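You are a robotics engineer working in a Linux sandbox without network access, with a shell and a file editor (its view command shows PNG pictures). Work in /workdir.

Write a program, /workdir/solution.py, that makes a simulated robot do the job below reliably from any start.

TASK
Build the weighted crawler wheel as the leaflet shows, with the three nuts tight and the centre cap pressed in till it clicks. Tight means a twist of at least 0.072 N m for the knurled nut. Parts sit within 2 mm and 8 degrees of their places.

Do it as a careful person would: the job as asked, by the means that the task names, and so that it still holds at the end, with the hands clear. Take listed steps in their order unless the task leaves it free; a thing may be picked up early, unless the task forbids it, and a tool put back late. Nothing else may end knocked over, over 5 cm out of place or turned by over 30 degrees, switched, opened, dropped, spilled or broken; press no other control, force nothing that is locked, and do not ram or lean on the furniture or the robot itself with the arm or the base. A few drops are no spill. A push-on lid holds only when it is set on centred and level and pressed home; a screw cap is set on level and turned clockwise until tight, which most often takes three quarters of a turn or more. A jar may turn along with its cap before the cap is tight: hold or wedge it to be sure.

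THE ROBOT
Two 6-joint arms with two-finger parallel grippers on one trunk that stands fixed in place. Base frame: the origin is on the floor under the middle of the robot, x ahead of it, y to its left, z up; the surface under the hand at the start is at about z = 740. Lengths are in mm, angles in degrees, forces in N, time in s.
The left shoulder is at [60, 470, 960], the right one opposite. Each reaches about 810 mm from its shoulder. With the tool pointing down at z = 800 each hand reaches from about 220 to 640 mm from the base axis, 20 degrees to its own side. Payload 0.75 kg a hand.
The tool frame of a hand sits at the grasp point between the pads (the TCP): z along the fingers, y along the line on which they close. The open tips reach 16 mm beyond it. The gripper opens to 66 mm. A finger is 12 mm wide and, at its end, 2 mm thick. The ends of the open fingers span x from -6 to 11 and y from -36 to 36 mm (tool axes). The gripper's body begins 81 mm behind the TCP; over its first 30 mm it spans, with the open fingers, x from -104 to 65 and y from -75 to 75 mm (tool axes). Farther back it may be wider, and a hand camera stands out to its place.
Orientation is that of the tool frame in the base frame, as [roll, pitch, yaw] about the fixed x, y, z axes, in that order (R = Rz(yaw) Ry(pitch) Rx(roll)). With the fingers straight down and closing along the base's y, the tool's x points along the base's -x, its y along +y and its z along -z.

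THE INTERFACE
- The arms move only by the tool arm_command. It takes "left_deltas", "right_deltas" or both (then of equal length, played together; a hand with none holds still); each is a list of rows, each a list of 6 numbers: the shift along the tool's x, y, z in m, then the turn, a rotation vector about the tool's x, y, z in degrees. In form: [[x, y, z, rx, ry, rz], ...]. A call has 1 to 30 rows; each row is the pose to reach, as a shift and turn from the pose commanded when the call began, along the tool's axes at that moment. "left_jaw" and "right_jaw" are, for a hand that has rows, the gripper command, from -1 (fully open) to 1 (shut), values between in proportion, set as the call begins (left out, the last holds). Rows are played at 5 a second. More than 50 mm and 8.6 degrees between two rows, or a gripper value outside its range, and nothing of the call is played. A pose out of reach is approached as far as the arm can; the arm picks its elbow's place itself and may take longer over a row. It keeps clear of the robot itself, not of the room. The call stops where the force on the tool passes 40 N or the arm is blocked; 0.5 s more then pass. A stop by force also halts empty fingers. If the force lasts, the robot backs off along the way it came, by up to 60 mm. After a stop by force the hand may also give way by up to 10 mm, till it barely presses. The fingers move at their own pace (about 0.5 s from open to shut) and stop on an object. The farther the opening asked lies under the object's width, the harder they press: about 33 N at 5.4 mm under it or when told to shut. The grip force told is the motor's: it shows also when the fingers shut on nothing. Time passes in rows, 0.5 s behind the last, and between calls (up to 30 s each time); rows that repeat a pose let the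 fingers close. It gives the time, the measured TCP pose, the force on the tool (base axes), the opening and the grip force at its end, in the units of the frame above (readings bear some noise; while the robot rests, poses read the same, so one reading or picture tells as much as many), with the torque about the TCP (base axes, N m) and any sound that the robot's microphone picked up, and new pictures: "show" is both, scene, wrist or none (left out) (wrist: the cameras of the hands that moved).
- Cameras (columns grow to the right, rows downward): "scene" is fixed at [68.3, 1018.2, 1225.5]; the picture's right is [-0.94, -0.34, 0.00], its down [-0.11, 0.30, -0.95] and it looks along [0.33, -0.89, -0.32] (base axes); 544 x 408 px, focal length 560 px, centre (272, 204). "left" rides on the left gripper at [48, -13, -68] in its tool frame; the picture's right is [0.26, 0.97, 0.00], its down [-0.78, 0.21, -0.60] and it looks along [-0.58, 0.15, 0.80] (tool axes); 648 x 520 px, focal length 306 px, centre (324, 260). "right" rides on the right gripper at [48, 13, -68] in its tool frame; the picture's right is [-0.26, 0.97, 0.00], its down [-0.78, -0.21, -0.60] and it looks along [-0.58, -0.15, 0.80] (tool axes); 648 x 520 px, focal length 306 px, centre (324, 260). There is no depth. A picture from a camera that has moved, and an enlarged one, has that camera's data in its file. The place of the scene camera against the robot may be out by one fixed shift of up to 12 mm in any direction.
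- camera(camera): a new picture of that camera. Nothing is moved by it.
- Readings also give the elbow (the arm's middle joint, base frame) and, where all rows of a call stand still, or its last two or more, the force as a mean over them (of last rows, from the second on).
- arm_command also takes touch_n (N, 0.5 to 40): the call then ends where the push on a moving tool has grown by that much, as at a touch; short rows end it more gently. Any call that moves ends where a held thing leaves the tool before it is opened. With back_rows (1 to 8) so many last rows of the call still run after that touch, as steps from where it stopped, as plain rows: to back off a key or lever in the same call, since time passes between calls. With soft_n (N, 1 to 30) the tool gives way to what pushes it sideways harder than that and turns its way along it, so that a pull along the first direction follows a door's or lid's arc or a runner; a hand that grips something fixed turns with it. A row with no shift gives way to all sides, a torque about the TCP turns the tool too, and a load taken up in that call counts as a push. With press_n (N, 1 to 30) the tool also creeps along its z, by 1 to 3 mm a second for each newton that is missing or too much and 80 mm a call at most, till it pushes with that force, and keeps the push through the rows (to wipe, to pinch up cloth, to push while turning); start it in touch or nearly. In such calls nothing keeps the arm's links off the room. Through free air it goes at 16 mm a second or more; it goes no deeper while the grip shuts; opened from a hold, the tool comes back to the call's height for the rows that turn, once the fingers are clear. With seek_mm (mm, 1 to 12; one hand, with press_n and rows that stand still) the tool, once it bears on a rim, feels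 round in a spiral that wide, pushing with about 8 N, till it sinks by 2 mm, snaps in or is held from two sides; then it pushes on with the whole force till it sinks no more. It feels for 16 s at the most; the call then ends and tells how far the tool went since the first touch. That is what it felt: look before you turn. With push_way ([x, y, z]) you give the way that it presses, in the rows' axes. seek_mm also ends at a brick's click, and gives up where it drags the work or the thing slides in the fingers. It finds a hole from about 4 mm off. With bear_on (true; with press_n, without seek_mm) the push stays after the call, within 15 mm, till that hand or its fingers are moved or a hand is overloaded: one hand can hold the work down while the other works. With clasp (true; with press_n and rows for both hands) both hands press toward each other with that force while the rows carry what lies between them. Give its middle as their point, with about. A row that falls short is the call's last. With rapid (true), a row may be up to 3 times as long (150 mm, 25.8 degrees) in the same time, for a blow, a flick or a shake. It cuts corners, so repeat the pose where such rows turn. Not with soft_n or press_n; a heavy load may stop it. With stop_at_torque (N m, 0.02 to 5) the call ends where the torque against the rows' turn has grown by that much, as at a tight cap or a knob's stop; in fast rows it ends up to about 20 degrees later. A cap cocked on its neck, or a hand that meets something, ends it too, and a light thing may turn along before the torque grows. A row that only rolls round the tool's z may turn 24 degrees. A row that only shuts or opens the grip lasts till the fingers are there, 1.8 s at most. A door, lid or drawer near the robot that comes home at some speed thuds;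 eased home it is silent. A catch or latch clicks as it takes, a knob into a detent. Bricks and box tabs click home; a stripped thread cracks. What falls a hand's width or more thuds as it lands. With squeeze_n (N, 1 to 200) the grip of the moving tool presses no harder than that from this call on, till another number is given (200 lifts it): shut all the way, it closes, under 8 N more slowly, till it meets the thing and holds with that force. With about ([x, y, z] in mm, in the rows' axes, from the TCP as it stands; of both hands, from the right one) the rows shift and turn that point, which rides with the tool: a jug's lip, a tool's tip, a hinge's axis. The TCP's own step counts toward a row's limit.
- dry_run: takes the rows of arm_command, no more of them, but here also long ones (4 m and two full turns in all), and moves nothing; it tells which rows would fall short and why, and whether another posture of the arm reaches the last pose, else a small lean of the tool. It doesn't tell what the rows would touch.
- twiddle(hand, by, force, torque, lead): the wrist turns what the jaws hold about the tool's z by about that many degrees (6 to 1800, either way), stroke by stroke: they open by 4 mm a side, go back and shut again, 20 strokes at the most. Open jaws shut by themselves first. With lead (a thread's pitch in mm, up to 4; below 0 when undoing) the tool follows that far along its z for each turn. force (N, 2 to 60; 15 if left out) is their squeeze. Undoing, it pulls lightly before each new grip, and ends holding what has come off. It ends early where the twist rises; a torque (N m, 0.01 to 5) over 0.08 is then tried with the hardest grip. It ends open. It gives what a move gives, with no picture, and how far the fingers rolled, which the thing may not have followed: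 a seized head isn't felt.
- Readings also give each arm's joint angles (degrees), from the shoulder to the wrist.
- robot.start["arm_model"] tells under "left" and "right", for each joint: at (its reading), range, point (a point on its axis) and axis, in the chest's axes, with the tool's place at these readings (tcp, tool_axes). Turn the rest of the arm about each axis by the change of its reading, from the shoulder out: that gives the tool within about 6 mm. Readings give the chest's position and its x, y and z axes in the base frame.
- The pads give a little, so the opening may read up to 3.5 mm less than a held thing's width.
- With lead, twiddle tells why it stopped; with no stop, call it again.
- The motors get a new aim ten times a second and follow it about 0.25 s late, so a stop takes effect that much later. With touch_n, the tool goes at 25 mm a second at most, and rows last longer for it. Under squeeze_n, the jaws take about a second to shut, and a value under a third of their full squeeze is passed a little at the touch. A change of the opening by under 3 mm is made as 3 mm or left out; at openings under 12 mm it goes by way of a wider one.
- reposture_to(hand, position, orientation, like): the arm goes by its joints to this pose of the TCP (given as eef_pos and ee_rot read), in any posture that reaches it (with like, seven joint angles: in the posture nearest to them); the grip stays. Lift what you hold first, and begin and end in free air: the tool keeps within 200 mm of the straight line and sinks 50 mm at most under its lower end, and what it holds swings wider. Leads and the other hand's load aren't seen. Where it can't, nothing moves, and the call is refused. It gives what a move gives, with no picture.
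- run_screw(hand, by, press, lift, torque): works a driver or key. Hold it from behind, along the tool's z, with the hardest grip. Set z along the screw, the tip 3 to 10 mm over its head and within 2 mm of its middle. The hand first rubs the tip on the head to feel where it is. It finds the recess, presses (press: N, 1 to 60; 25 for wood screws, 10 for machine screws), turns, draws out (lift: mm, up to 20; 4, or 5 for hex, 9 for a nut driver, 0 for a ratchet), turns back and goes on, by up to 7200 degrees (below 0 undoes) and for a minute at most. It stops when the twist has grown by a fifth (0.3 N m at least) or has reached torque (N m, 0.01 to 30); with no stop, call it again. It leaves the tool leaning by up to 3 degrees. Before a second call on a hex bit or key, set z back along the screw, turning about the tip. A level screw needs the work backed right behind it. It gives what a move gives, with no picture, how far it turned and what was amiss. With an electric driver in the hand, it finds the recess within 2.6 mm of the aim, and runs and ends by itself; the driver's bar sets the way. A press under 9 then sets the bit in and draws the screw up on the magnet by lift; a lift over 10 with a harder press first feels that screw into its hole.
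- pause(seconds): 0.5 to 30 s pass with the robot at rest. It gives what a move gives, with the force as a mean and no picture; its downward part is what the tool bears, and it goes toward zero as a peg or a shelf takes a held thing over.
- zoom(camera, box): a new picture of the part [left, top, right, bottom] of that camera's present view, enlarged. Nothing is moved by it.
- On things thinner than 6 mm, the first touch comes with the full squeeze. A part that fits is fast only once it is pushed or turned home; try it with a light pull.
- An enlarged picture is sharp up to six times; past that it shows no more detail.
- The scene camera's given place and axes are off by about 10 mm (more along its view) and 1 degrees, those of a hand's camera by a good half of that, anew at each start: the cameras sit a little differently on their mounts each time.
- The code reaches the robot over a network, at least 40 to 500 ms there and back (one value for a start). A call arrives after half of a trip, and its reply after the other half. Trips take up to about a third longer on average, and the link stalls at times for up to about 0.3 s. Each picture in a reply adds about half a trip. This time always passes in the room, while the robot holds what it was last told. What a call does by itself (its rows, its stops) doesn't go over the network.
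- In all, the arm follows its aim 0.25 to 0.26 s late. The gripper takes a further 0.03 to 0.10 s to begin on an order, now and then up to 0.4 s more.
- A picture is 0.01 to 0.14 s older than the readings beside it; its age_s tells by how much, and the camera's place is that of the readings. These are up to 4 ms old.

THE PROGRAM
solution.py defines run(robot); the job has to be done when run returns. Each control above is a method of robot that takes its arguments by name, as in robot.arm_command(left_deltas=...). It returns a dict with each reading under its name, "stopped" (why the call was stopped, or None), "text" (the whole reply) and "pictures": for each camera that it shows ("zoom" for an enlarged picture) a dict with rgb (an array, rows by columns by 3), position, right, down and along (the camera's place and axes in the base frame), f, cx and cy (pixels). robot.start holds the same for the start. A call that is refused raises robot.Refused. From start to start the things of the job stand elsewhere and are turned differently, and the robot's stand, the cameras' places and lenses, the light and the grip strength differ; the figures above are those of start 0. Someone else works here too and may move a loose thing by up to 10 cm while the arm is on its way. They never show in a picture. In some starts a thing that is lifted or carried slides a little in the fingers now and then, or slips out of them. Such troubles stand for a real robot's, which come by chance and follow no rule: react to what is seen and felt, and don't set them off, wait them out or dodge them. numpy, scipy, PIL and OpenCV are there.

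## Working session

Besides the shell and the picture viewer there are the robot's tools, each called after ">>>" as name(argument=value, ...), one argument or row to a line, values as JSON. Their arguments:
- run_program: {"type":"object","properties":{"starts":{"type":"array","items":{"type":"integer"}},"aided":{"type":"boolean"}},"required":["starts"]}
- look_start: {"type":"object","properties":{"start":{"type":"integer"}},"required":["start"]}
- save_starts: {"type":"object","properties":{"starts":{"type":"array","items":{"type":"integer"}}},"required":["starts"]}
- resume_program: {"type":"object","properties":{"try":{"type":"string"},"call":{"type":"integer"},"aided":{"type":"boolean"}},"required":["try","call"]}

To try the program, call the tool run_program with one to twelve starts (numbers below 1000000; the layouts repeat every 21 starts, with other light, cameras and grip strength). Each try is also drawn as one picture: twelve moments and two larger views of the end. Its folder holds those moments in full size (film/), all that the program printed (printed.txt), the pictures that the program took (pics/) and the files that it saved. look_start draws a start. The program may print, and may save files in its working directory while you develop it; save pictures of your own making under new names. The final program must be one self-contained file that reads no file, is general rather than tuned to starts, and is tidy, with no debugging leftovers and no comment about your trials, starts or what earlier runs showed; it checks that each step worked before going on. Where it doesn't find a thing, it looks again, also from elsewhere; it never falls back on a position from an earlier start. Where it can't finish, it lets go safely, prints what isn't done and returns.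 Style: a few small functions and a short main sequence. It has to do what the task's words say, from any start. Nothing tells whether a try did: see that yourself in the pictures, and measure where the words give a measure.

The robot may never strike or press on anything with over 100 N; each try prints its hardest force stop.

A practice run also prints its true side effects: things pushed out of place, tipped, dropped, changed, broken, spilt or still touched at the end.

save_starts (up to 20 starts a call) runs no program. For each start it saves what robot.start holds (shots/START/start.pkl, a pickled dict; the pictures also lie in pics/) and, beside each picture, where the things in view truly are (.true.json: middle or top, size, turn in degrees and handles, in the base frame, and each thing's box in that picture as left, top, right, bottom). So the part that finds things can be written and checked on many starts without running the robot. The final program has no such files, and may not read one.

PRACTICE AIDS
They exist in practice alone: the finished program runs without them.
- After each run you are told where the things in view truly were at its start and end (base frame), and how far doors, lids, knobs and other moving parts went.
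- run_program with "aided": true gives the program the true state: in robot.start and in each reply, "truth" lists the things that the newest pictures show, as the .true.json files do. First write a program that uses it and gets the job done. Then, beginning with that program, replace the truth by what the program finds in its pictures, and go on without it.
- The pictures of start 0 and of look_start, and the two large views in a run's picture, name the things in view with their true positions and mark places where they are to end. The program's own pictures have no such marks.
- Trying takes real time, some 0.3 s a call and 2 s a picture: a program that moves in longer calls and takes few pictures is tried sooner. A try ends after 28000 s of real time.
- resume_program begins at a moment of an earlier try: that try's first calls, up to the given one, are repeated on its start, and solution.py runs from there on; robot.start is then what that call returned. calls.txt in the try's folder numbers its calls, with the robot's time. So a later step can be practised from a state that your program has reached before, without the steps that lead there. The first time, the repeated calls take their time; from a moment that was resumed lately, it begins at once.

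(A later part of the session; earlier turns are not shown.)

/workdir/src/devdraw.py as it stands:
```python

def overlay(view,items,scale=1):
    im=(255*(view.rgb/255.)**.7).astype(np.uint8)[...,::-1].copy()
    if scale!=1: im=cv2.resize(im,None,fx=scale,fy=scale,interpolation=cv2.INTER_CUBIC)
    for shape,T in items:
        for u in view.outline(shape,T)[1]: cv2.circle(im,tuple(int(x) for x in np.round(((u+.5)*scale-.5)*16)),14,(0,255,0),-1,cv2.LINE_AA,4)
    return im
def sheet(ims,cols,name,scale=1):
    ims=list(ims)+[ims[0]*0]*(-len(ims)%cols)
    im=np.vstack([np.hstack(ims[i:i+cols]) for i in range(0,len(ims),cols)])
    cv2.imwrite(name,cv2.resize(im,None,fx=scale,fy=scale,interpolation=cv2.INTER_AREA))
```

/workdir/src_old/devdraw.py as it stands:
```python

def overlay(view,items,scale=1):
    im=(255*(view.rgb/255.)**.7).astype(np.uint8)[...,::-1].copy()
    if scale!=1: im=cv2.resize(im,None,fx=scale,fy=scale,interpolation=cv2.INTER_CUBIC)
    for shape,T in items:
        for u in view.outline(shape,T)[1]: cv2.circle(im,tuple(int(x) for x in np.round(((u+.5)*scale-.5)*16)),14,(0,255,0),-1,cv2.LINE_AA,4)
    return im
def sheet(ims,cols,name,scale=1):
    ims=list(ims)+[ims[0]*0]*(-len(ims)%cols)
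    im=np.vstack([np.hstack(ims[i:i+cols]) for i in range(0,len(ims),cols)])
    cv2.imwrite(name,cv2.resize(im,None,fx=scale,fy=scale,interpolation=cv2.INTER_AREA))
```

View /workdir/v/a.png

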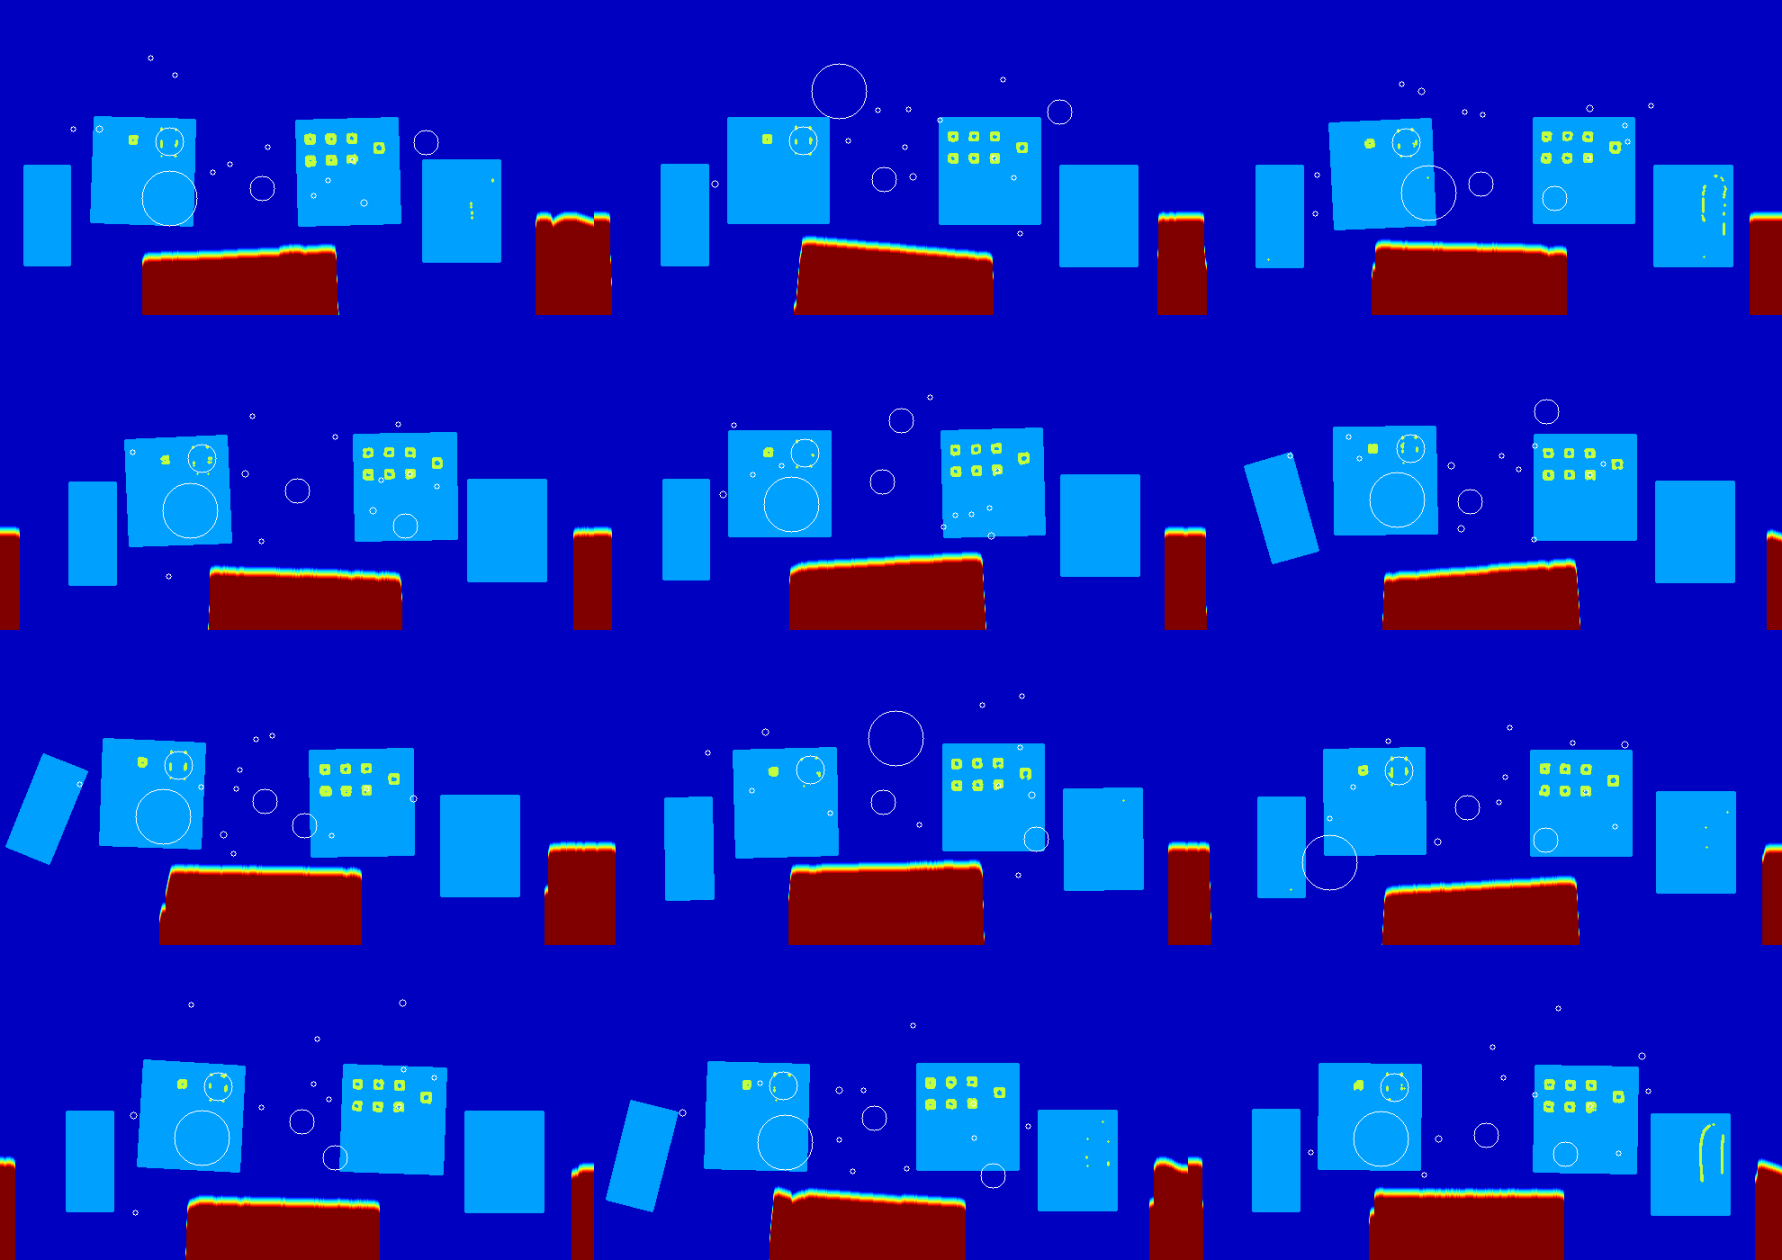

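View /workdir/v/b.png

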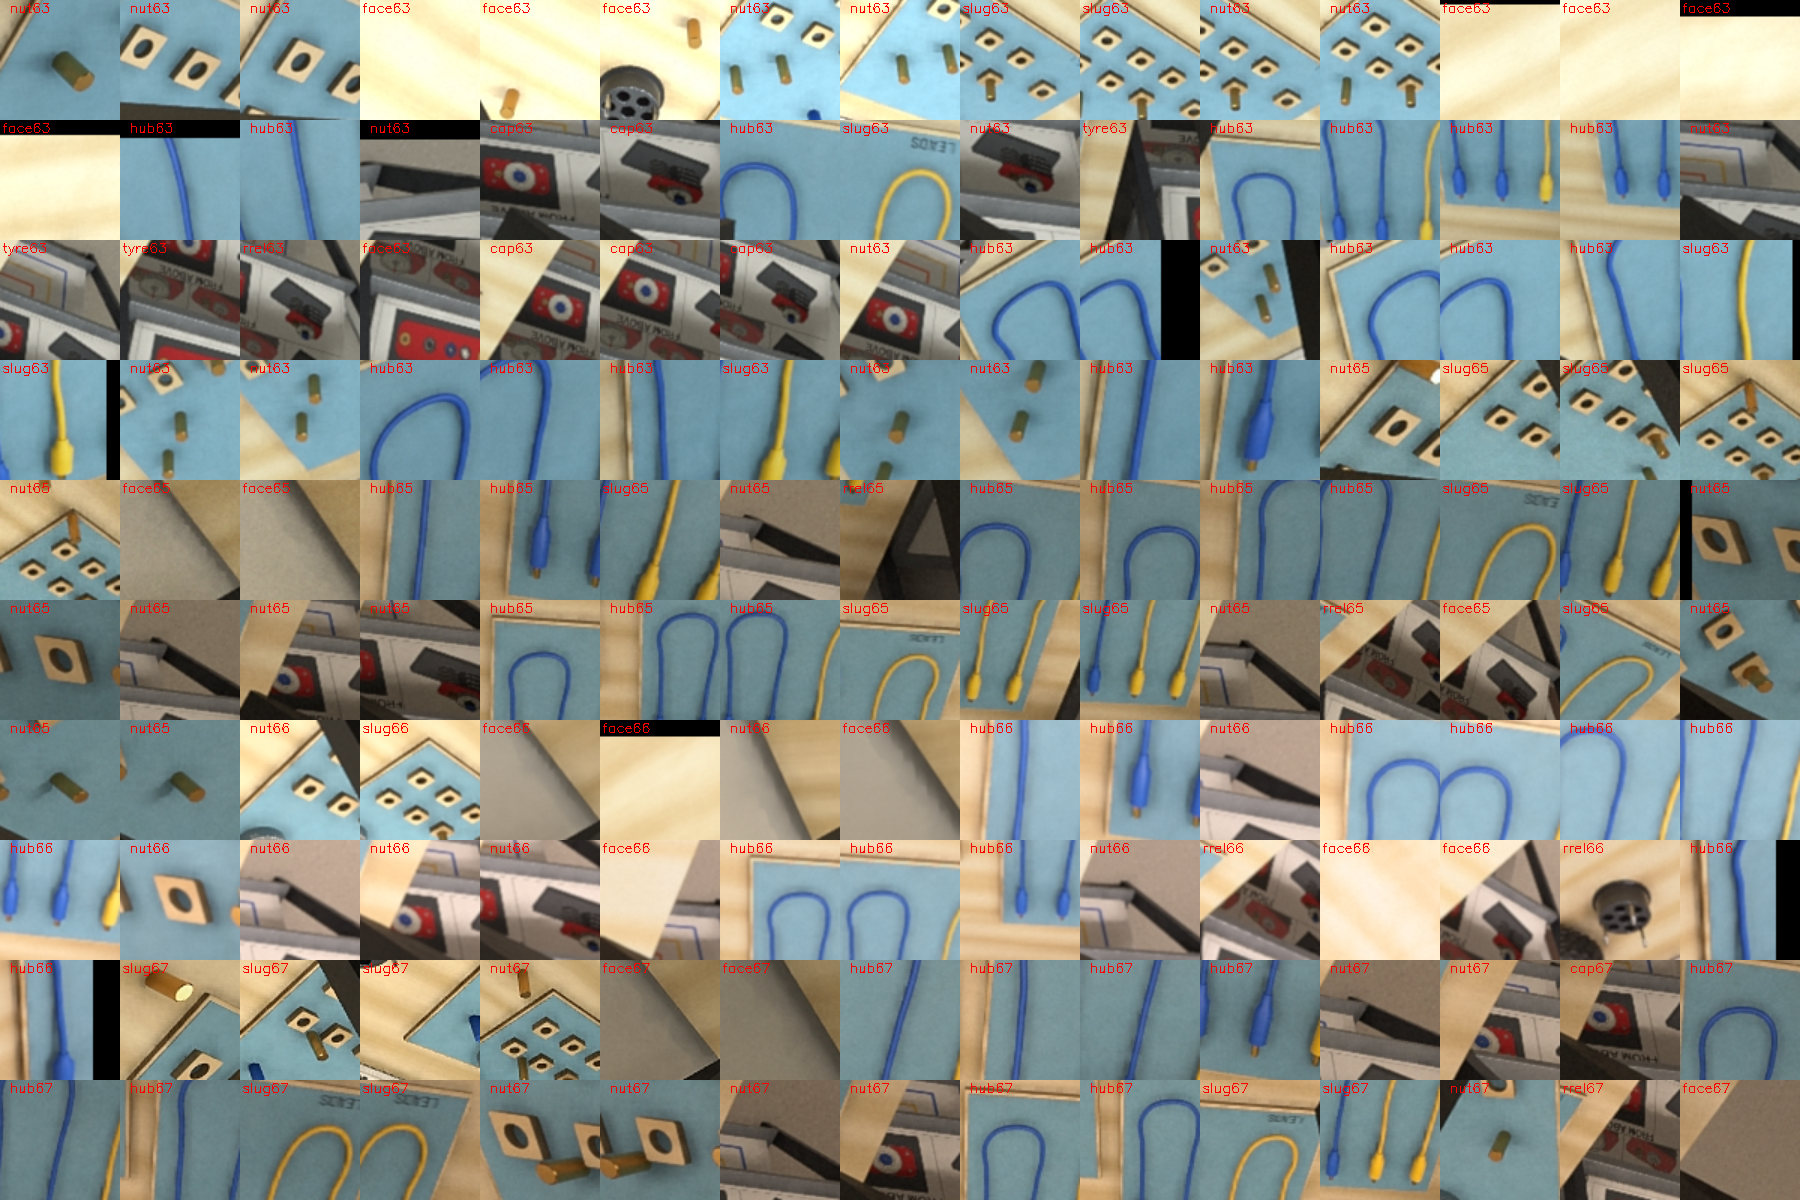

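```bash
cd /workdir && ls && cat mk.sh && wc -l src/* && cat src/a_core.py
```

```text
__pycache__
an1.py
an2.py
an3.py
an4.py
an5.py
an6.py
an7.py
an8.py
barrelobs.pkl
ctl.pkl
dv.py
dv2.py
f0.py
f1.py
f2.py
fingerfit.pkl
fingerpics.pkl
kin.py
lib0.py
m1.py
m2.py
m3.py
meas.py
mk.sh
mo.sh
mont.py
o1.py
o2.py
o3.py
o4.py
o5.py
off.py
off2.py
pics
q1.py
q2.py
q3.py
q4.py
q5.py
q6.py
q7.py
rf.py
rf2.py
runs
s0.py
shots
solution.py
src
src_old
start0
surveypics.pkl
t1.py
t2.py
t3.py
t4.py
t5.py
t6.py
tab.py
v
#!/bin/bash
# mk.sh main.py [checkpoint files]
cat src/[a-h]_*.py src/dev.py src/devdraw.py $1 > solution.py; shift
if [ -n "$1" ]; then echo "STATE='$(for f in "$@"; do cat $f; echo -n ' '; done)'" >> solution.py; fi
python -m py_compile solution.py && wc -l solution.py
  260 src/a_core.py
  145 src/b_shapes.py
  150 src/c_vision.py
  234 src/d_cell.py
   48 src/dev.py
   11 src/devdraw.py
   85 src/e_survey.py
  203 src/f_handle.py
  117 src/g_build.py
  133 src/h_nuts.py
 1386 total
"""Builds the weighted crawler wheel with two soft arms and their hand cameras.

Lengths are in mm and angles in degrees. A pose is a 4 x 4 matrix; most helpers also take stacks of them.
"""
from itertools import product

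import cv2
import numpy as np
from numpy.linalg import inv, norm
from scipy.optimize import least_squares
from scipy.spatial import ConvexHull
from scipy.spatial.transform import Rotation

TABLE = 740.0
BOARD = 747.0
CRUISE = 803.0
STAND = (200, 835.0)
BACK, LEAFLET_SLOPE = 620, 1.15


class Trouble(Exception):
    """A step did not work out."""


# ---------------------------------------------------------------- geometry

def shift(v):
    v = np.asarray(v, float)
    T = np.tile(np.eye(4), v.shape[:-1] + (1, 1))
    T[..., :3, 3] = v
    return T


def up(height):
    return shift(np.multiply.outer(height, (0, 0, 1)))


def turn(v):
    """The pose of a rotation vector."""
    v = np.asarray(v, float)
    T = shift(0 * v)
    T[..., :3, :3] = Rotation.from_rotvec(v.reshape(-1, 3), degrees=True).as_matrix().reshape(v.shape + (3,))
    return T


def rx(angle):
    return turn(np.multiply.outer(angle, (1, 0, 0)))


def ry(angle):
    return turn(np.multiply.outer(angle, (0, 1, 0)))


def rz(angle):
    return turn(np.multiply.outer(angle, (0, 0, 1)))


def rotvec(T):
    return Rotation.from_matrix(T[..., :3, :3]).as_rotvec(degrees=True)


def origin(T):
    return T[..., :3, 3]


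def carry(T, points):
    return np.asarray(points, float) @ np.swapaxes(T[..., :3, :3], -1, -2) + origin(T)[..., None, :]


def nudge(step, about):
    """A shift by step[:3] and a turn by step[3:] round the point `about`."""
    return shift(about + step[..., :3]) @ turn(step[..., 3:]) @ shift(-about)


def heading(v):
    return np.degrees(np.arctan2(v[..., 1], v[..., 0]))


def lean(T):
    """The angle between the pose's z axis and the vertical."""
    return np.degrees(np.arccos(np.clip(T[..., 2, 2], -1, 1)))


def polar(radius, angle, z=0.0):
    a = np.radians(angle)
    return np.stack(np.broadcast_arrays(radius * np.cos(a), radius * np.sin(a), z), -1)


def grid(*axes):
    """Every combination of the values, as one array for each axis."""
    return np.array(list(product(*axes)), float).T


# ---------------------------------------------------------------- the arms

SHOULDER = {'left': np.array([60., 470, 960]), 'right': np.array([60., -470, 960])}
UPPER_ARM, FOREARM, HAND = (59.55, 0, 300), 300, 199.7
LOWEST = np.array([-170, -60, 37, -140, 12, -168])
HIGHEST = np.array([170, 66.5, 160, 140, 120, 168])
STIFFNESS = np.array([250, 265, 250, 140, 150, 20])  # N m a radian


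def forward(side, q):
    a = np.moveaxis(q, -1, 0)
    return (shift(SHOULDER[side]) @ rz(a[0]) @ ry(a[1]) @ shift(UPPER_ARM) @ ry(a[2]) @ up(FOREARM)
            @ rz(a[3]) @ ry(a[4]) @ rz(a[5]) @ up(HAND))


def inverse(side, T):
    """The joint angles for a tool pose; out of reach, the elbow comes out straight."""
    wrist = origin(T) - HAND * T[..., :3, 2] - SHOULDER[side]
    out, high, upper = norm(wrist[..., :2], axis=-1), wrist[..., 2], norm(UPPER_ARM)
    span = np.hypot(out, high)
    rise = np.arctan2(out, high) - np.arccos(np.clip((upper**2 + span**2 - FOREARM**2) / (2 * upper * span), -1, 1))
    fore = np.degrees(np.arctan2(out - upper * np.sin(rise), high - upper * np.cos(rise)))
    shoulder = np.degrees(rise - np.arctan2(UPPER_ARM[0], UPPER_ARM[2]))
    W = ry(-fore) @ rz(-heading(wrist)) @ T
    return np.stack([heading(wrist), shoulder, fore - shoulder, heading(W[..., :2, 2]), lean(W),
                     heading(W[..., 2, :2] * (-1, 1))], -1)


def slack(q):
    """How far the joints keep from their limits, and the wrist from the robot's body; bad below zero."""
    upper, fore = np.radians(q[..., 1]), np.radians(q[..., 1] + q[..., 2])
    out = UPPER_ARM[0] * np.cos(upper) + UPPER_ARM[2] * np.sin(upper) + FOREARM * np.sin(fore)
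    return np.minimum(np.minimum(q - LOWEST, HIGHEST - q).min(-1), (out - 250) / 4)


def sag(q):
    """How far gravity pulls each joint past its command."""
    a = np.radians(np.moveaxis(q, -1, 0))
    sin, cos = np.sin(a), np.cos(a)
    fore_sin, fore_cos = np.sin(a[1] + a[2]), np.cos(a[1] + a[2])
    tool = fore_sin * cos[4] + fore_cos * cos[3] * sin[4]
    return np.stack([0 * tool, .88 * (sin[1] + .2 * cos[1]) + .53 * fore_sin + .21 * tool, .56 * fore_sin,
                     -.41 * fore_sin * sin[3] * sin[4],
                     .37 * (fore_sin * cos[3] * cos[4] + fore_cos * sin[4]), 0 * tool], -1)


def friction(q):
    """How far each joint trails its command when it moves."""
    return (.03, .14, .18, .14, .2, .13) + abs(sag(q)) * (0, .6, .45, 0, .3, 0)


def pointing(side, point, tilt=0.0, sway=0.0, spin=0.0):
    """The tool at a point, pointing down but for a tilt away from the shoulder and a sway sideways."""
    point = np.asarray(point, float)
    return shift(point) @ rz(heading(point - SHOULDER[side])) @ ry(180 - np.asarray(tilt)) @ rx(sway) @ rz(spin)


def camera_pose(picture):
    T = shift(picture['position'])
    u, _, v = np.linalg.svd(np.array([picture['right'], picture['down'], picture['along']]).T)
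    T[:3, :3] = u @ v
    return T


class Arm:
    """One arm: its readings, its last command, and what the cameras have taught about its errors."""

    def __init__(self, robot, side):
        self.robot, self.side = robot, side
        self.error = np.zeros(12)
        self.note(robot.start)
        self.aim = self.q
        self.told_mount = self.mount = inv(forward(side, self.q)) @ camera_pose(robot.start['pictures'][side])
        self.load, self.parked, self.unsure, self.pair = None, True, True, [self]

    def note(self, reply):
        T = shift(reply[self.side + '_eef_pos'])
        T[:3, :3] = Rotation.from_euler('xyz', reply[self.side + '_ee_rot'], degrees=True).as_matrix()
        self.q, self.opening = inverse(self.side, T), reply[self.side + '_opening']
        return reply

    def true(self, q, error=None):
        """Where the tool really is at these joint readings."""
        error = self.error if error is None else error
        return forward(self.side, q + error[:6] + error[6:] * sag(q))

    def joints(self, T):
        """The joint readings at which the tool really is at T."""
        q = inverse(self.side, T) - self.error[:6]
        return q - self.error[6:] * sag(q)

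    @property
    def pose(self):
        return self.true(self.q)

    def posture(self, q):
        """Go by the joints to q, which also makes the command known again."""
        self.aim = q - sag(q)
        T = forward(self.side, self.aim)
        angles = Rotation.from_matrix(T[:3, :3]).as_euler('xyz', degrees=True)
        self.note(self.robot.reposture_to(hand=self.side, position=origin(T).tolist(), orientation=angles.tolist()))
        self.unsure = False

    def play(self, aims, opening=None, **options):
        """Send joint commands as rows; gives the last reply."""
        if opening is not None:
            options[self.side + '_jaw'] = float(np.clip(1 - opening / 33, -1, 1))
        for first in range(0, len(aims), 30):
            batch = np.array(aims[first:first + 30])
            steps = inv(forward(self.side, self.aim)) @ forward(self.side, batch)
            options[self.side + '_deltas'] = np.c_[origin(steps) / 1000, rotvec(steps)].tolist()
            self.aim = batch[-1]
            reply = self.send(options)
            if reply['stopped'] or 'out of reach' in reply['text']:
                self.unsure = True
                raise Trouble(f"the {self.side} arm was stopped ({reply['stopped'] or 'out of reach'})")
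        return reply

    def send(self, options):
        """One call of the robot. A stop sets the commands of both arms to about where they are."""
        reply = self.robot.arm_command(**options)
        for arm in self.pair:
            arm.note(reply)
            if reply['stopped']:
                arm.aim, arm.unsure = arm.q - sag(arm.q) / 2, True
        return reply

    def between(self, a, b):
        """Rows from one joint command to another, none of them too long."""
        step = inv(forward(self.side, a)) @ forward(self.side, b)
        if norm(origin(step)) < 46 and norm(rotvec(step)) < 7.5:
            return [b]
        return self.between(a, (a + b) / 2) + self.between((a + b) / 2, b)

    def follow(self, way, rest=True, **options):
        """Run through joint readings, leading each joint by its sag and friction; `rest` drops the lead at the end."""
        way = np.vstack([self.q, way])
        aims = list(way[1:] - sag(way[1:]) + friction(way[1:]) * np.clip(np.diff(way, axis=0) / .03, -1, 1))
        aims = [self.aim] + aims + [aims[-1]] * 2 + [way[-1] - sag(way[-1])] * rest
        return self.play([row for a, b in zip(aims, aims[1:]) for row in self.between(a, b)], **options)

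    def line(self, *poses, speed=12.0, **options):
        """Go straight from one true pose to the next, by `speed` mm a row."""
        way = [self.pose]
        for T in poses:
            here = way[-1]
            step = np.r_[origin(T) - origin(here), rotvec(T @ inv(here))]
            count = 1 + int(max(norm(step[:3]) / speed, norm(step[3:]) / 6))
            way += list(nudge(np.linspace(0, step, count + 1)[1:], origin(here)) @ here)
        return self.follow(self.joints(np.array(way[1:])), **options)

    def jaws(self, opening, rows=3, **options):
        return self.play([self.aim] * rows, opening, **options)

    def bear(self, force, wait=0, **options):
        """After `wait` rows, push straight down with the fingertips: each joint's spring bends by its share of the load."""
        tips = forward(self.side, self.q + np.vstack([np.zeros(6), .01 * np.eye(6)])) @ shift(TIP)
        torque = force * np.degrees(tips[0, 2, 3] - tips[1:, 2, 3]) / 10
        aim = self.q - sag(self.q) + np.degrees(torque / STIFFNESS) + friction(self.q) * np.clip(torque / .3, -1, 1)
        return self.play([self.aim] * wait + [*np.linspace(self.aim, aim, 4 + int(force / 2))[1:], aim], **options)

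    def roll(self, to, step=23.5, **options):
        """Turn the last joint alone, by `step` degrees a row; gives why it was stopped, if it was."""
        angle = to - self.aim[5]
        angles = np.linspace(0, angle, 2 + int(abs(angle) / step))[1:]
        self.aim = np.r_[self.aim[:5], to]
        return self.send({self.side + '_deltas': [[0, 0, 0, 0, 0, a] for a in angles], **options})['stopped'] or ''
```

```bash
cd /workdir && cat src/b_shapes.py src/c_vision.py
```

```text
# ---------------------------------------------------------------- the shapes of the parts and the hand

def arc(radius, z, centre=(0, 0, 0), start=0, stop=360):
    """Points on a level arc and their tangents."""
    count = int(4 + (10 + 2.2 * radius) * (stop - start) / 360)
    a = start + (stop - start) * (np.arange(count) + .5) / count
    return np.c_[polar(radius, a, z) + centre, polar(1, a + 90)]


def segment(a, b, count=None):
    a, b = np.array(a, float), np.array(b, float)
    count = count or int(3 + norm(b - a) / 1.8)
    return np.c_[np.linspace(a, b, count + 2)[1:-1], np.tile((b - a) / norm(b - a), (count, 1))]


def hexagon(flats, z):
    return [segment(polar(flats / 3**.5, a, z), polar(flats / 3**.5, a + 60, z)) for a in range(0, 360, 60)]


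def tube(radius, bottom, top, bore=0.0, at=(0, 0, 0)):
    return np.array([at[0], at[1], bore, radius, bottom, top])


def behind_tube(points, eye, solid, margin):
    """Which points a tube, grown by the margin, hides from the eye."""
    bore, radius, bottom, top = solid[2:] + margin * np.array([-1, 1, -1, 1])
    ray, off = eye - points, points[:, :2] - solid[:2]
    ends = np.sort(np.clip((np.array([[bottom], [top]]) - points[:, 2]) / (ray[:, 2] + 1e-9), 0, 1), 0)
    nearest = np.clip(-(off * ray[:, :2]).sum(1) / (ray[:, :2]**2).sum(1), *ends)
    away = [norm(off + t[:, None] * ray[:, :2], axis=1) for t in (nearest, *ends)]
    return (ends[1] > ends[0]) & (away[0] < radius) & (np.maximum(away[1], away[2]) > bore)


class Shape:
    """Edges to look for, tubes whose outlines count as edges too, and cores that only hide things."""

    def __init__(self, edges, tubes=(), cores=()):
        self.fixed, self.tubes, self.cores = np.vstack(edges), list(tubes), list(tubes) + list(cores)
        self.radius = norm(self.fixed[:, :2], axis=1).max()
        self.height = self.fixed[:, 2].max()
        self.middle = np.array([0, 0, self.height / 2])
        self.pieces = [np.vstack([arc(r, z, (x, y, 0))[::3, :3] for z in ends]) for x, y, _, r, *ends in self.cores]
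        self.skin = np.vstack(self.pieces or [0])

    def hides(self, points, eye, margin):
        hidden = np.zeros(len(points), bool)
        for solid in self.cores:
            hidden |= behind_tube(points, eye, solid, margin)
        return hidden

    def edges(self, eye):
        """The points and tangents that an eye, given in the shape's own frame, can see."""
        found = [self.fixed]
        for x, y, _, radius, bottom, top in self.tubes:
            toward = eye[:2] - (x, y)
            half = np.degrees(np.arccos(min(1, radius / norm(toward))))
            found += [segment(polar(radius, a, bottom) + (x, y, 0), polar(radius, a, top) + (x, y, 0))
                      for a in heading(toward) + np.array([half, -half]) if half > 35]
        found = np.vstack(found)
        return found[~self.hides(found[:, :3], eye, -.06)]


STUDS = polar(23, np.arange(0, 360, 120))
BORES = polar(17.5, np.arange(30, 390, 60))
DECK, FACE_TOP, TYRE_TOP, RING_TOP, STUD_TIP = 25.8, 39.8, 42.8, 45.6, 51.0
STUD_TUBES = [t for s in STUDS for t in (tube(1.8, DECK, 42, at=s), tube(2, 43, 49, at=s))]
STUD_TIPS = [arc(1.1, STUD_TIP, s) for s in STUDS]

BARREL = Shape([arc(27.27, DECK), *hexagon(12.85, DECK), *[arc(6, DECK, b) for b in BORES], *STUD_TIPS],
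               STUD_TUBES, [tube(27.27, 0, DECK)])
HUB = Shape([*hexagon(12, .4), *hexagon(12, 25.4), *hexagon(11.5, 0), *hexagon(11.5, 25.8), arc(2.15, 0), arc(2.15, 25.8),
             *[segment(polar(6.93, a, 0), polar(6.93, a, 25.8), 10) for a in range(0, 360, 60)]],
            [], [tube(6.05, .4, 25.4), tube(5.8, 0, 25.8)])
SLUG = Shape([arc(5.5, .8), arc(5.5, 30.2), arc(4.7, 31), arc(4.7, 0)], [tube(5.5, .8, 30.2)], [tube(4.7, 0, 31)])
WINDOWS = [edge for a in range(0, 360, 60) for edge in (
    arc(19, 14, start=a + 9, stop=a + 51), segment(polar(9, a + 19.5, 14), polar(19, a + 9, 14)),
    segment(polar(9, a + 40.5, 14), polar(19, a + 51, 14)))]
FACE = Shape([arc(27.3, 14), arc(27.3, 0), arc(4.9, 14), *[arc(2.5, 14, s) for s in STUDS], *WINDOWS], [tube(27.3, 0, 14)])
TYRE = Shape([arc(28.4, 38), arc(28.4, 1.5), arc(60.8, 32.7), arc(60.2, 4.6)], [],
             [tube(60.2, 4.6, 32.7, 28.7), tube(50, 1.5, 38, 28.4)])
RING = Shape([*[arc(r, z) for r in (30.9, 18.7) for z in (0, 5.8)], *[arc(2.55, 5.8, s) for s in STUDS]],
             [tube(30.9, 0, 5.8, 18.7)])
NUT = Shape([arc(5.9, 2), arc(5.9, 11), arc(5.3, 0), arc(3, 0), arc(2.2, 11)], [tube(6.5, 2, 11)], [tube(5.3, 0, 2)])
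CAP = Shape([arc(7.9, 6), arc(7.9, 20), arc(5.95, 22), arc(4.45, .9), arc(3.5, 0), arc(4.45, 6)],
            [tube(7.9, 6, 20), tube(4.45, .9, 6)], [tube(5.95, 20, 22), tube(3.5, 0, .9)])


def on_studs(shape, height):
    """A part at a height on the barrel, with the studs that stand out of it."""
    top = shape.fixed[shape.fixed[:, 2] == shape.height] + (0, 0, height, 0, 0, 0)
    return Shape([top, *STUD_TIPS], STUD_TUBES)


FACED, RINGED = on_studs(FACE, DECK), on_studs(RING, FACE_TOP)

TIP = np.array([3.75, 0, 16.2])
FINGER = np.array([[(8.66, 0, 16.2), (8.66, 1.87, 16.2), (-1.16, 1.87, 16.2), (-1.16, 0, 16.2)],
                   [(15.8, 3.55, -20), (15.8, 17.95, -20), (-14.23, 17.95, -20), (-14.23, 3.55, -20)],
                   [(21, 4, -37), (21, 28, -37), (-21, 28, -37), (-21, 4, -37)],
                   [(20, 4, -52), (20, 33, -52), (-25, 33, -52), (-25, 4, -52)],
                   [(8, 4, -81), (8, 33, -81), (-25, 33, -81), (-25, 4, -81)]])
FINGER_FACES = [ConvexHull(FINGER[k:k + 2].reshape(-1, 3)).equations for k in range(4)]


def behind_fingers(points, eye, opening, margin):
    """Which points the fingers hide from the eye; all in the tool's frame."""
    hidden = np.zeros(len(points), bool)
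    for sign, faces in product((1, -1), FINGER_FACES):
        a, b = (((p * (1, sign, 1) - (0, opening / 2, 0)) @ faces[:, :3].T + faces[:, 3] - margin) for p in (points, eye))
        t = a / (a - b + 1e-9)
        enter, leave = np.where(a > 0, np.where(b > 0, 2, t), 0).max(1), np.where((a <= 0) & (b > 0), t, 1).min(1)
        hidden |= enter < leave
    return hidden


def finger_outline(opening, eye):
    """The edges of the two fingertips that stand out against the background."""
    edges = []
    for sign in (1, -1):
        tip, root = (FINGER[:2] + (0, opening / 2, 0)) * (1, sign, 1)
        edges.append(segment(tip[1], root[1]))
        if sign * eye[1] < opening / 2 - 3:
            edges += [segment(tip[0], tip[3]), segment(tip[3], root[3])]
    return Shape(edges)


def block(xs, ys, zs):
    return grid(xs, ys, zs).T


FINGER_SKIN = np.array([[np.interp(-z, -FINGER[:, 0, 2], FINGER[:, k, axis]) for axis in range(3)]
                        for z in (16.2, 13, 9, 4, -2, -10, -20, -37, -52, -81) for k in range(4)]).reshape(-1, 4, 3)
FINGER_SKIN = np.concatenate([FINGER_SKIN, (FINGER_SKIN[:, :2] + FINGER_SKIN[:, :1:-1]) / 2], 1).reshape(-1, 3)
BODY_SKIN = np.vstack([block((-32, 3, 38), np.linspace(-78, 78, 9), (-81, -115)),
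                       block((38, 52, 65), (-28, -14, 0, 14, 28), (-61, -85)),
                       block((-55, -72, -89, -106), (-34, -17, 0, 17, 34), (-103, -130)),
                       block((-35, 0, 35), (-35, 0, 35), (-150, -200))])


def hand_skin(opening):
    """Points all over the hand, in the tool's frame."""
    finger = FINGER_SKIN + (0, opening / 2, 0)
    return np.vstack([finger, finger * (1, -1, 1), BODY_SKIN])


# ---------------------------------------------------------------- measuring in pictures

FREE = np.array([20., 20, 20, 30, 30, 30])
UPRIGHT = np.array([20., 20, 2, .7, .7, 30])


class View:
    """What a hand camera sees, or would see, at some joint readings."""

    def __init__(self, arm, q, rgb=None, f=306, cx=324, cy=260):
        self.rgb, self.f, self.centre = rgb, f, np.array([cx, cy]) - .5
        self.arm, self.q, self.opening, self.tool = arm, q, arm.opening, arm.true(q)
        self.camera = self.tool @ arm.mount
        self.load = arm.load and (arm.load.shape, arm.load.grip)

    def project(self, points):
        local = carry(inv(self.camera), points)
        return local[..., :2] / np.maximum(local[..., 2:], 1e-3) * self.f + self.centre

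    def plane(self, corner, pitch):
        """The homography to the picture from a level grid with its first point at the corner."""
        lens = np.c_[self.f * np.eye(3, 2), (*self.centre, 1)]
        return lens @ (inv(self.camera) @ shift(corner))[:3, (0, 1, 3)] * (pitch, pitch, 1)

    def hides(self, points, margin=.6):
        """Which points lie outside the picture, behind a finger or behind what the fingers hold."""
        hidden = (abs(self.project(points) - (323.5, 259.5)) > (320, 256)).any(1)
        points, eye = carry(inv(self.tool), points), origin(self.arm.mount)
        if self.opening is not None:
            hidden |= behind_fingers(points, eye, self.opening, margin)
        if self.load:
            shape, grip = self.load
            hidden |= shape.hides(carry(inv(grip), points), carry(inv(grip), [eye])[0], margin)
        return hidden

    def outline(self, shape, T):
        """The visible edge points of a shape: in space, in the picture, and their normals there."""
        edges = shape.edges(origin(inv(T) @ self.camera))
        points = carry(T, edges[:, :3])
        seen = ~self.hides(points)
        points, at = points[seen], self.project(points[seen])
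        along = self.project(points + .01 * edges[seen, 3:] @ T[:3, :3].T) - at
        return points, at, along[:, ::-1] * (1, -1) / (norm(along, axis=1, keepdims=True) + 1e-12)

    def nearest_edges(self, at, normal, span):
        """The offset along each normal to the best edge nearby, and how clear that edge is (0 to 1)."""
        steps = np.arange(-span - 1.5, span + 1.6, .5)
        spots = at[:, None] + steps[:, None] * normal[:, None]
        along = normal[:, None, ::-1] * (1, -1)
        image = self.rgb.astype(np.float32)
        profile = np.mean([cv2.remap(image, np.float32(spots + k * along), None, cv2.INTER_LINEAR,
                                     borderMode=cv2.BORDER_REPLICATE) for k in np.linspace(-2.4, 2.4, 5)], 0)
        profile = cv2.GaussianBlur(profile, (7, 1), 1.4)
        slope = norm(profile[:, 2:] - profile[:, :-2], axis=2)
        peak = (slope[:, 1:-1] >= slope[:, :-2]) & (slope[:, 1:-1] > slope[:, 2:])
        contrast = peak * slope[:, 1:-1] / (profile[:, 2:-2].mean(2) + 25)
        best = np.argmax(np.sqrt(contrast) * np.exp(-.5 * (steps[2:-2] / span)**2), 1)
        rows = np.arange(len(at))
        a, b, c = (slope[rows, best + k] for k in range(3))
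        offset = steps[best + 2] + np.clip(.25 * (a - c) / np.minimum(a - 2 * b + c, -1e-6), -.5, .5)
        return offset, np.clip((contrast[rows, best] - .02) / .05, 0, 1)


def refine(sights, T, doubt=FREE, spans=(10, 7, 5, 3, 2, 2), prior=None):
    """Fit the pose T to the edges in the (view, shape) pairs; `doubt` is how far it may be from the prior.

    Gives the pose and the share of the edge points that found a clear edge."""
    prior, middle = T if prior is None else prior, sights[0][1].middle[None]
    for span in spans:
        centre, slopes, offsets, weights = carry(T, middle)[0], [], [], []
        for view, shape in sights:
            points, at, normal = view.outline(shape, T)
            if len(points) < 8:
                return T, 0.0
            offset, weight = view.nearest_edges(at, normal, span)
            nudged = carry(nudge(.01 * np.eye(6), centre), points)
            slopes.append(((view.project(nudged) - at) * normal).sum(2).T / .01)
            offsets.append(offset)
            weights.append(weight)
        J, offset, weight = np.vstack(slopes), np.concatenate(offsets), np.concatenate(weights)
        gone = np.r_[centre - carry(prior, middle)[0], rotvec(T @ inv(prior))]
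        step, scale = np.zeros(6), max(.6, span / 4)
        for _ in range(5):
            w = weight / (1 + ((J @ step - offset) / scale)**2) * 30 / (len(offset) * scale**2)
            step = np.linalg.solve(J.T * w @ J + np.diag(doubt**-2.), J.T * w @ offset - gone / doubt**2)
        T = nudge(step, centre) @ T
    return T, float(np.mean(weight * np.exp(-.5 * ((J @ step - offset) / 1.2)**2)))


def candidates(view, shape, poses, reach):
    """Slide each pose on the level by up to `reach` mm to where its edges match the picture best; best first."""
    centre = carry(poses[0], shape.fixed[:, :3]).mean(0)
    per_mm = view.f / norm(centre - origin(view.camera))
    size = np.hypot(shape.radius, shape.height / 2) + 3
    fine = min(per_mm * 1.5, 12 / size**.55)
    half, wide = int(1.3 * size * fine) + 4, int((1.3 * size + reach) * fine) + 4
    plane = view.plane(centre - (wide / fine, wide / fine, 0), 1 / fine)
    image = cv2.GaussianBlur(np.log(view.rgb.astype(np.float32) + 20), (0, 0), max(.5, .5 * per_mm / fine))
    image = cv2.warpPerspective(image, plane, (2 * wide + 1,) * 2, flags=cv2.INTER_LINEAR | cv2.WARP_INVERSE_MAP,
                                borderMode=cv2.BORDER_REPLICATE)
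    gx, gy = cv2.Sobel(image, -1, 1, 0) / 8, cv2.Sobel(image, -1, 0, 1) / 8
    field = np.dstack([(gx * gx - gy * gy).sum(2), 2 * (gx * gy).sum(2)])
    field = cv2.GaussianBlur(field / ((gx * gx + gy * gy).sum(2)[..., None] + .05**2), (0, 0), .7)
    found = []
    for T in poses:
        _, at, normal = view.outline(shape, T)
        if len(at) >= 8:
            spots, ahead = cv2.perspectiveTransform(np.array([at, at + normal[:, ::-1] * (1, -1)]), inv(plane))
            u, v = np.clip(np.round(spots).astype(int) + half - wide, 0, 2 * half).T
            template = np.zeros((2 * half + 1, 2 * half + 1, 2), np.float32)
            np.add.at(template, (v, u), polar(-1, 2 * heading(ahead - spots))[:, :2] / (len(u) + 10))
            _, score, _, where = cv2.minMaxLoc(cv2.matchTemplate(field, template, cv2.TM_CCORR))
            found.append((score, shift((*np.add(where, half - wide) / fine, 0)) @ T))
    return [T for _, T in sorted(found, key=lambda pair: -pair[0])] or [poses[0]]


def snap(arm, point=None, width=None):
    """A picture from the hand; with a point, enlarged so that it spans about `width` mm there."""
    if point is None:
        picture = arm.robot.camera(camera=arm.side)['pictures'][arm.side]
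    else:
        local = carry(inv(arm.pose @ arm.mount), [point])[0]
        half = np.array([324, 260]) * np.clip(306 * width / local[2] / 520, 1 / 5, 1)
        at = np.clip(local[:2] / local[2] * 306 + (324, 260), half, (648, 520) - half)
        picture = arm.robot.zoom(camera=arm.side, box=np.r_[at - half, at + half].tolist())['pictures']['zoom']
    q = inverse(arm.side, camera_pose(picture) @ inv(arm.told_mount))
    return View(arm, q, *(picture[key] for key in ('rgb', 'f', 'cx', 'cy')))


def locate(view, shape, poses, reach, doubt=FREE):
    """The best fit of a shape near the given poses, and its score."""
    fits = [refine([(view, shape)], T, doubt) for T in candidates(view, shape, poses, reach)[:4]]
    return max(fits, key=lambda fit: fit[1])


def find_mount(arm):
    """Learn where the camera really sits on the hand, from the fingers at three openings."""
    views, fits = {}, []
    for opening in (15, 40, 66):
        arm.jaws(opening)
        views[arm.opening] = view = snap(arm, origin(arm.pose @ up(5)), 110)
        view.camera, view.opening = arm.told_mount, None
    for start in grid((-5, 5), (-5, 5), (-6, 6)).T:
        sights = [(view, finger_outline(opening, origin(arm.told_mount) - start)) for opening, view in views.items()]
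        fits.append(refine(sights, shift(start), np.array([9, 9, 9, .4, .4, .4]), (45, 30, 20, 12, 6, 3, 2), np.eye(4)))
    fingers, score = max(fits, key=lambda fit: fit[1])
    arm.mount = inv(fingers) @ arm.told_mount
    return score
```

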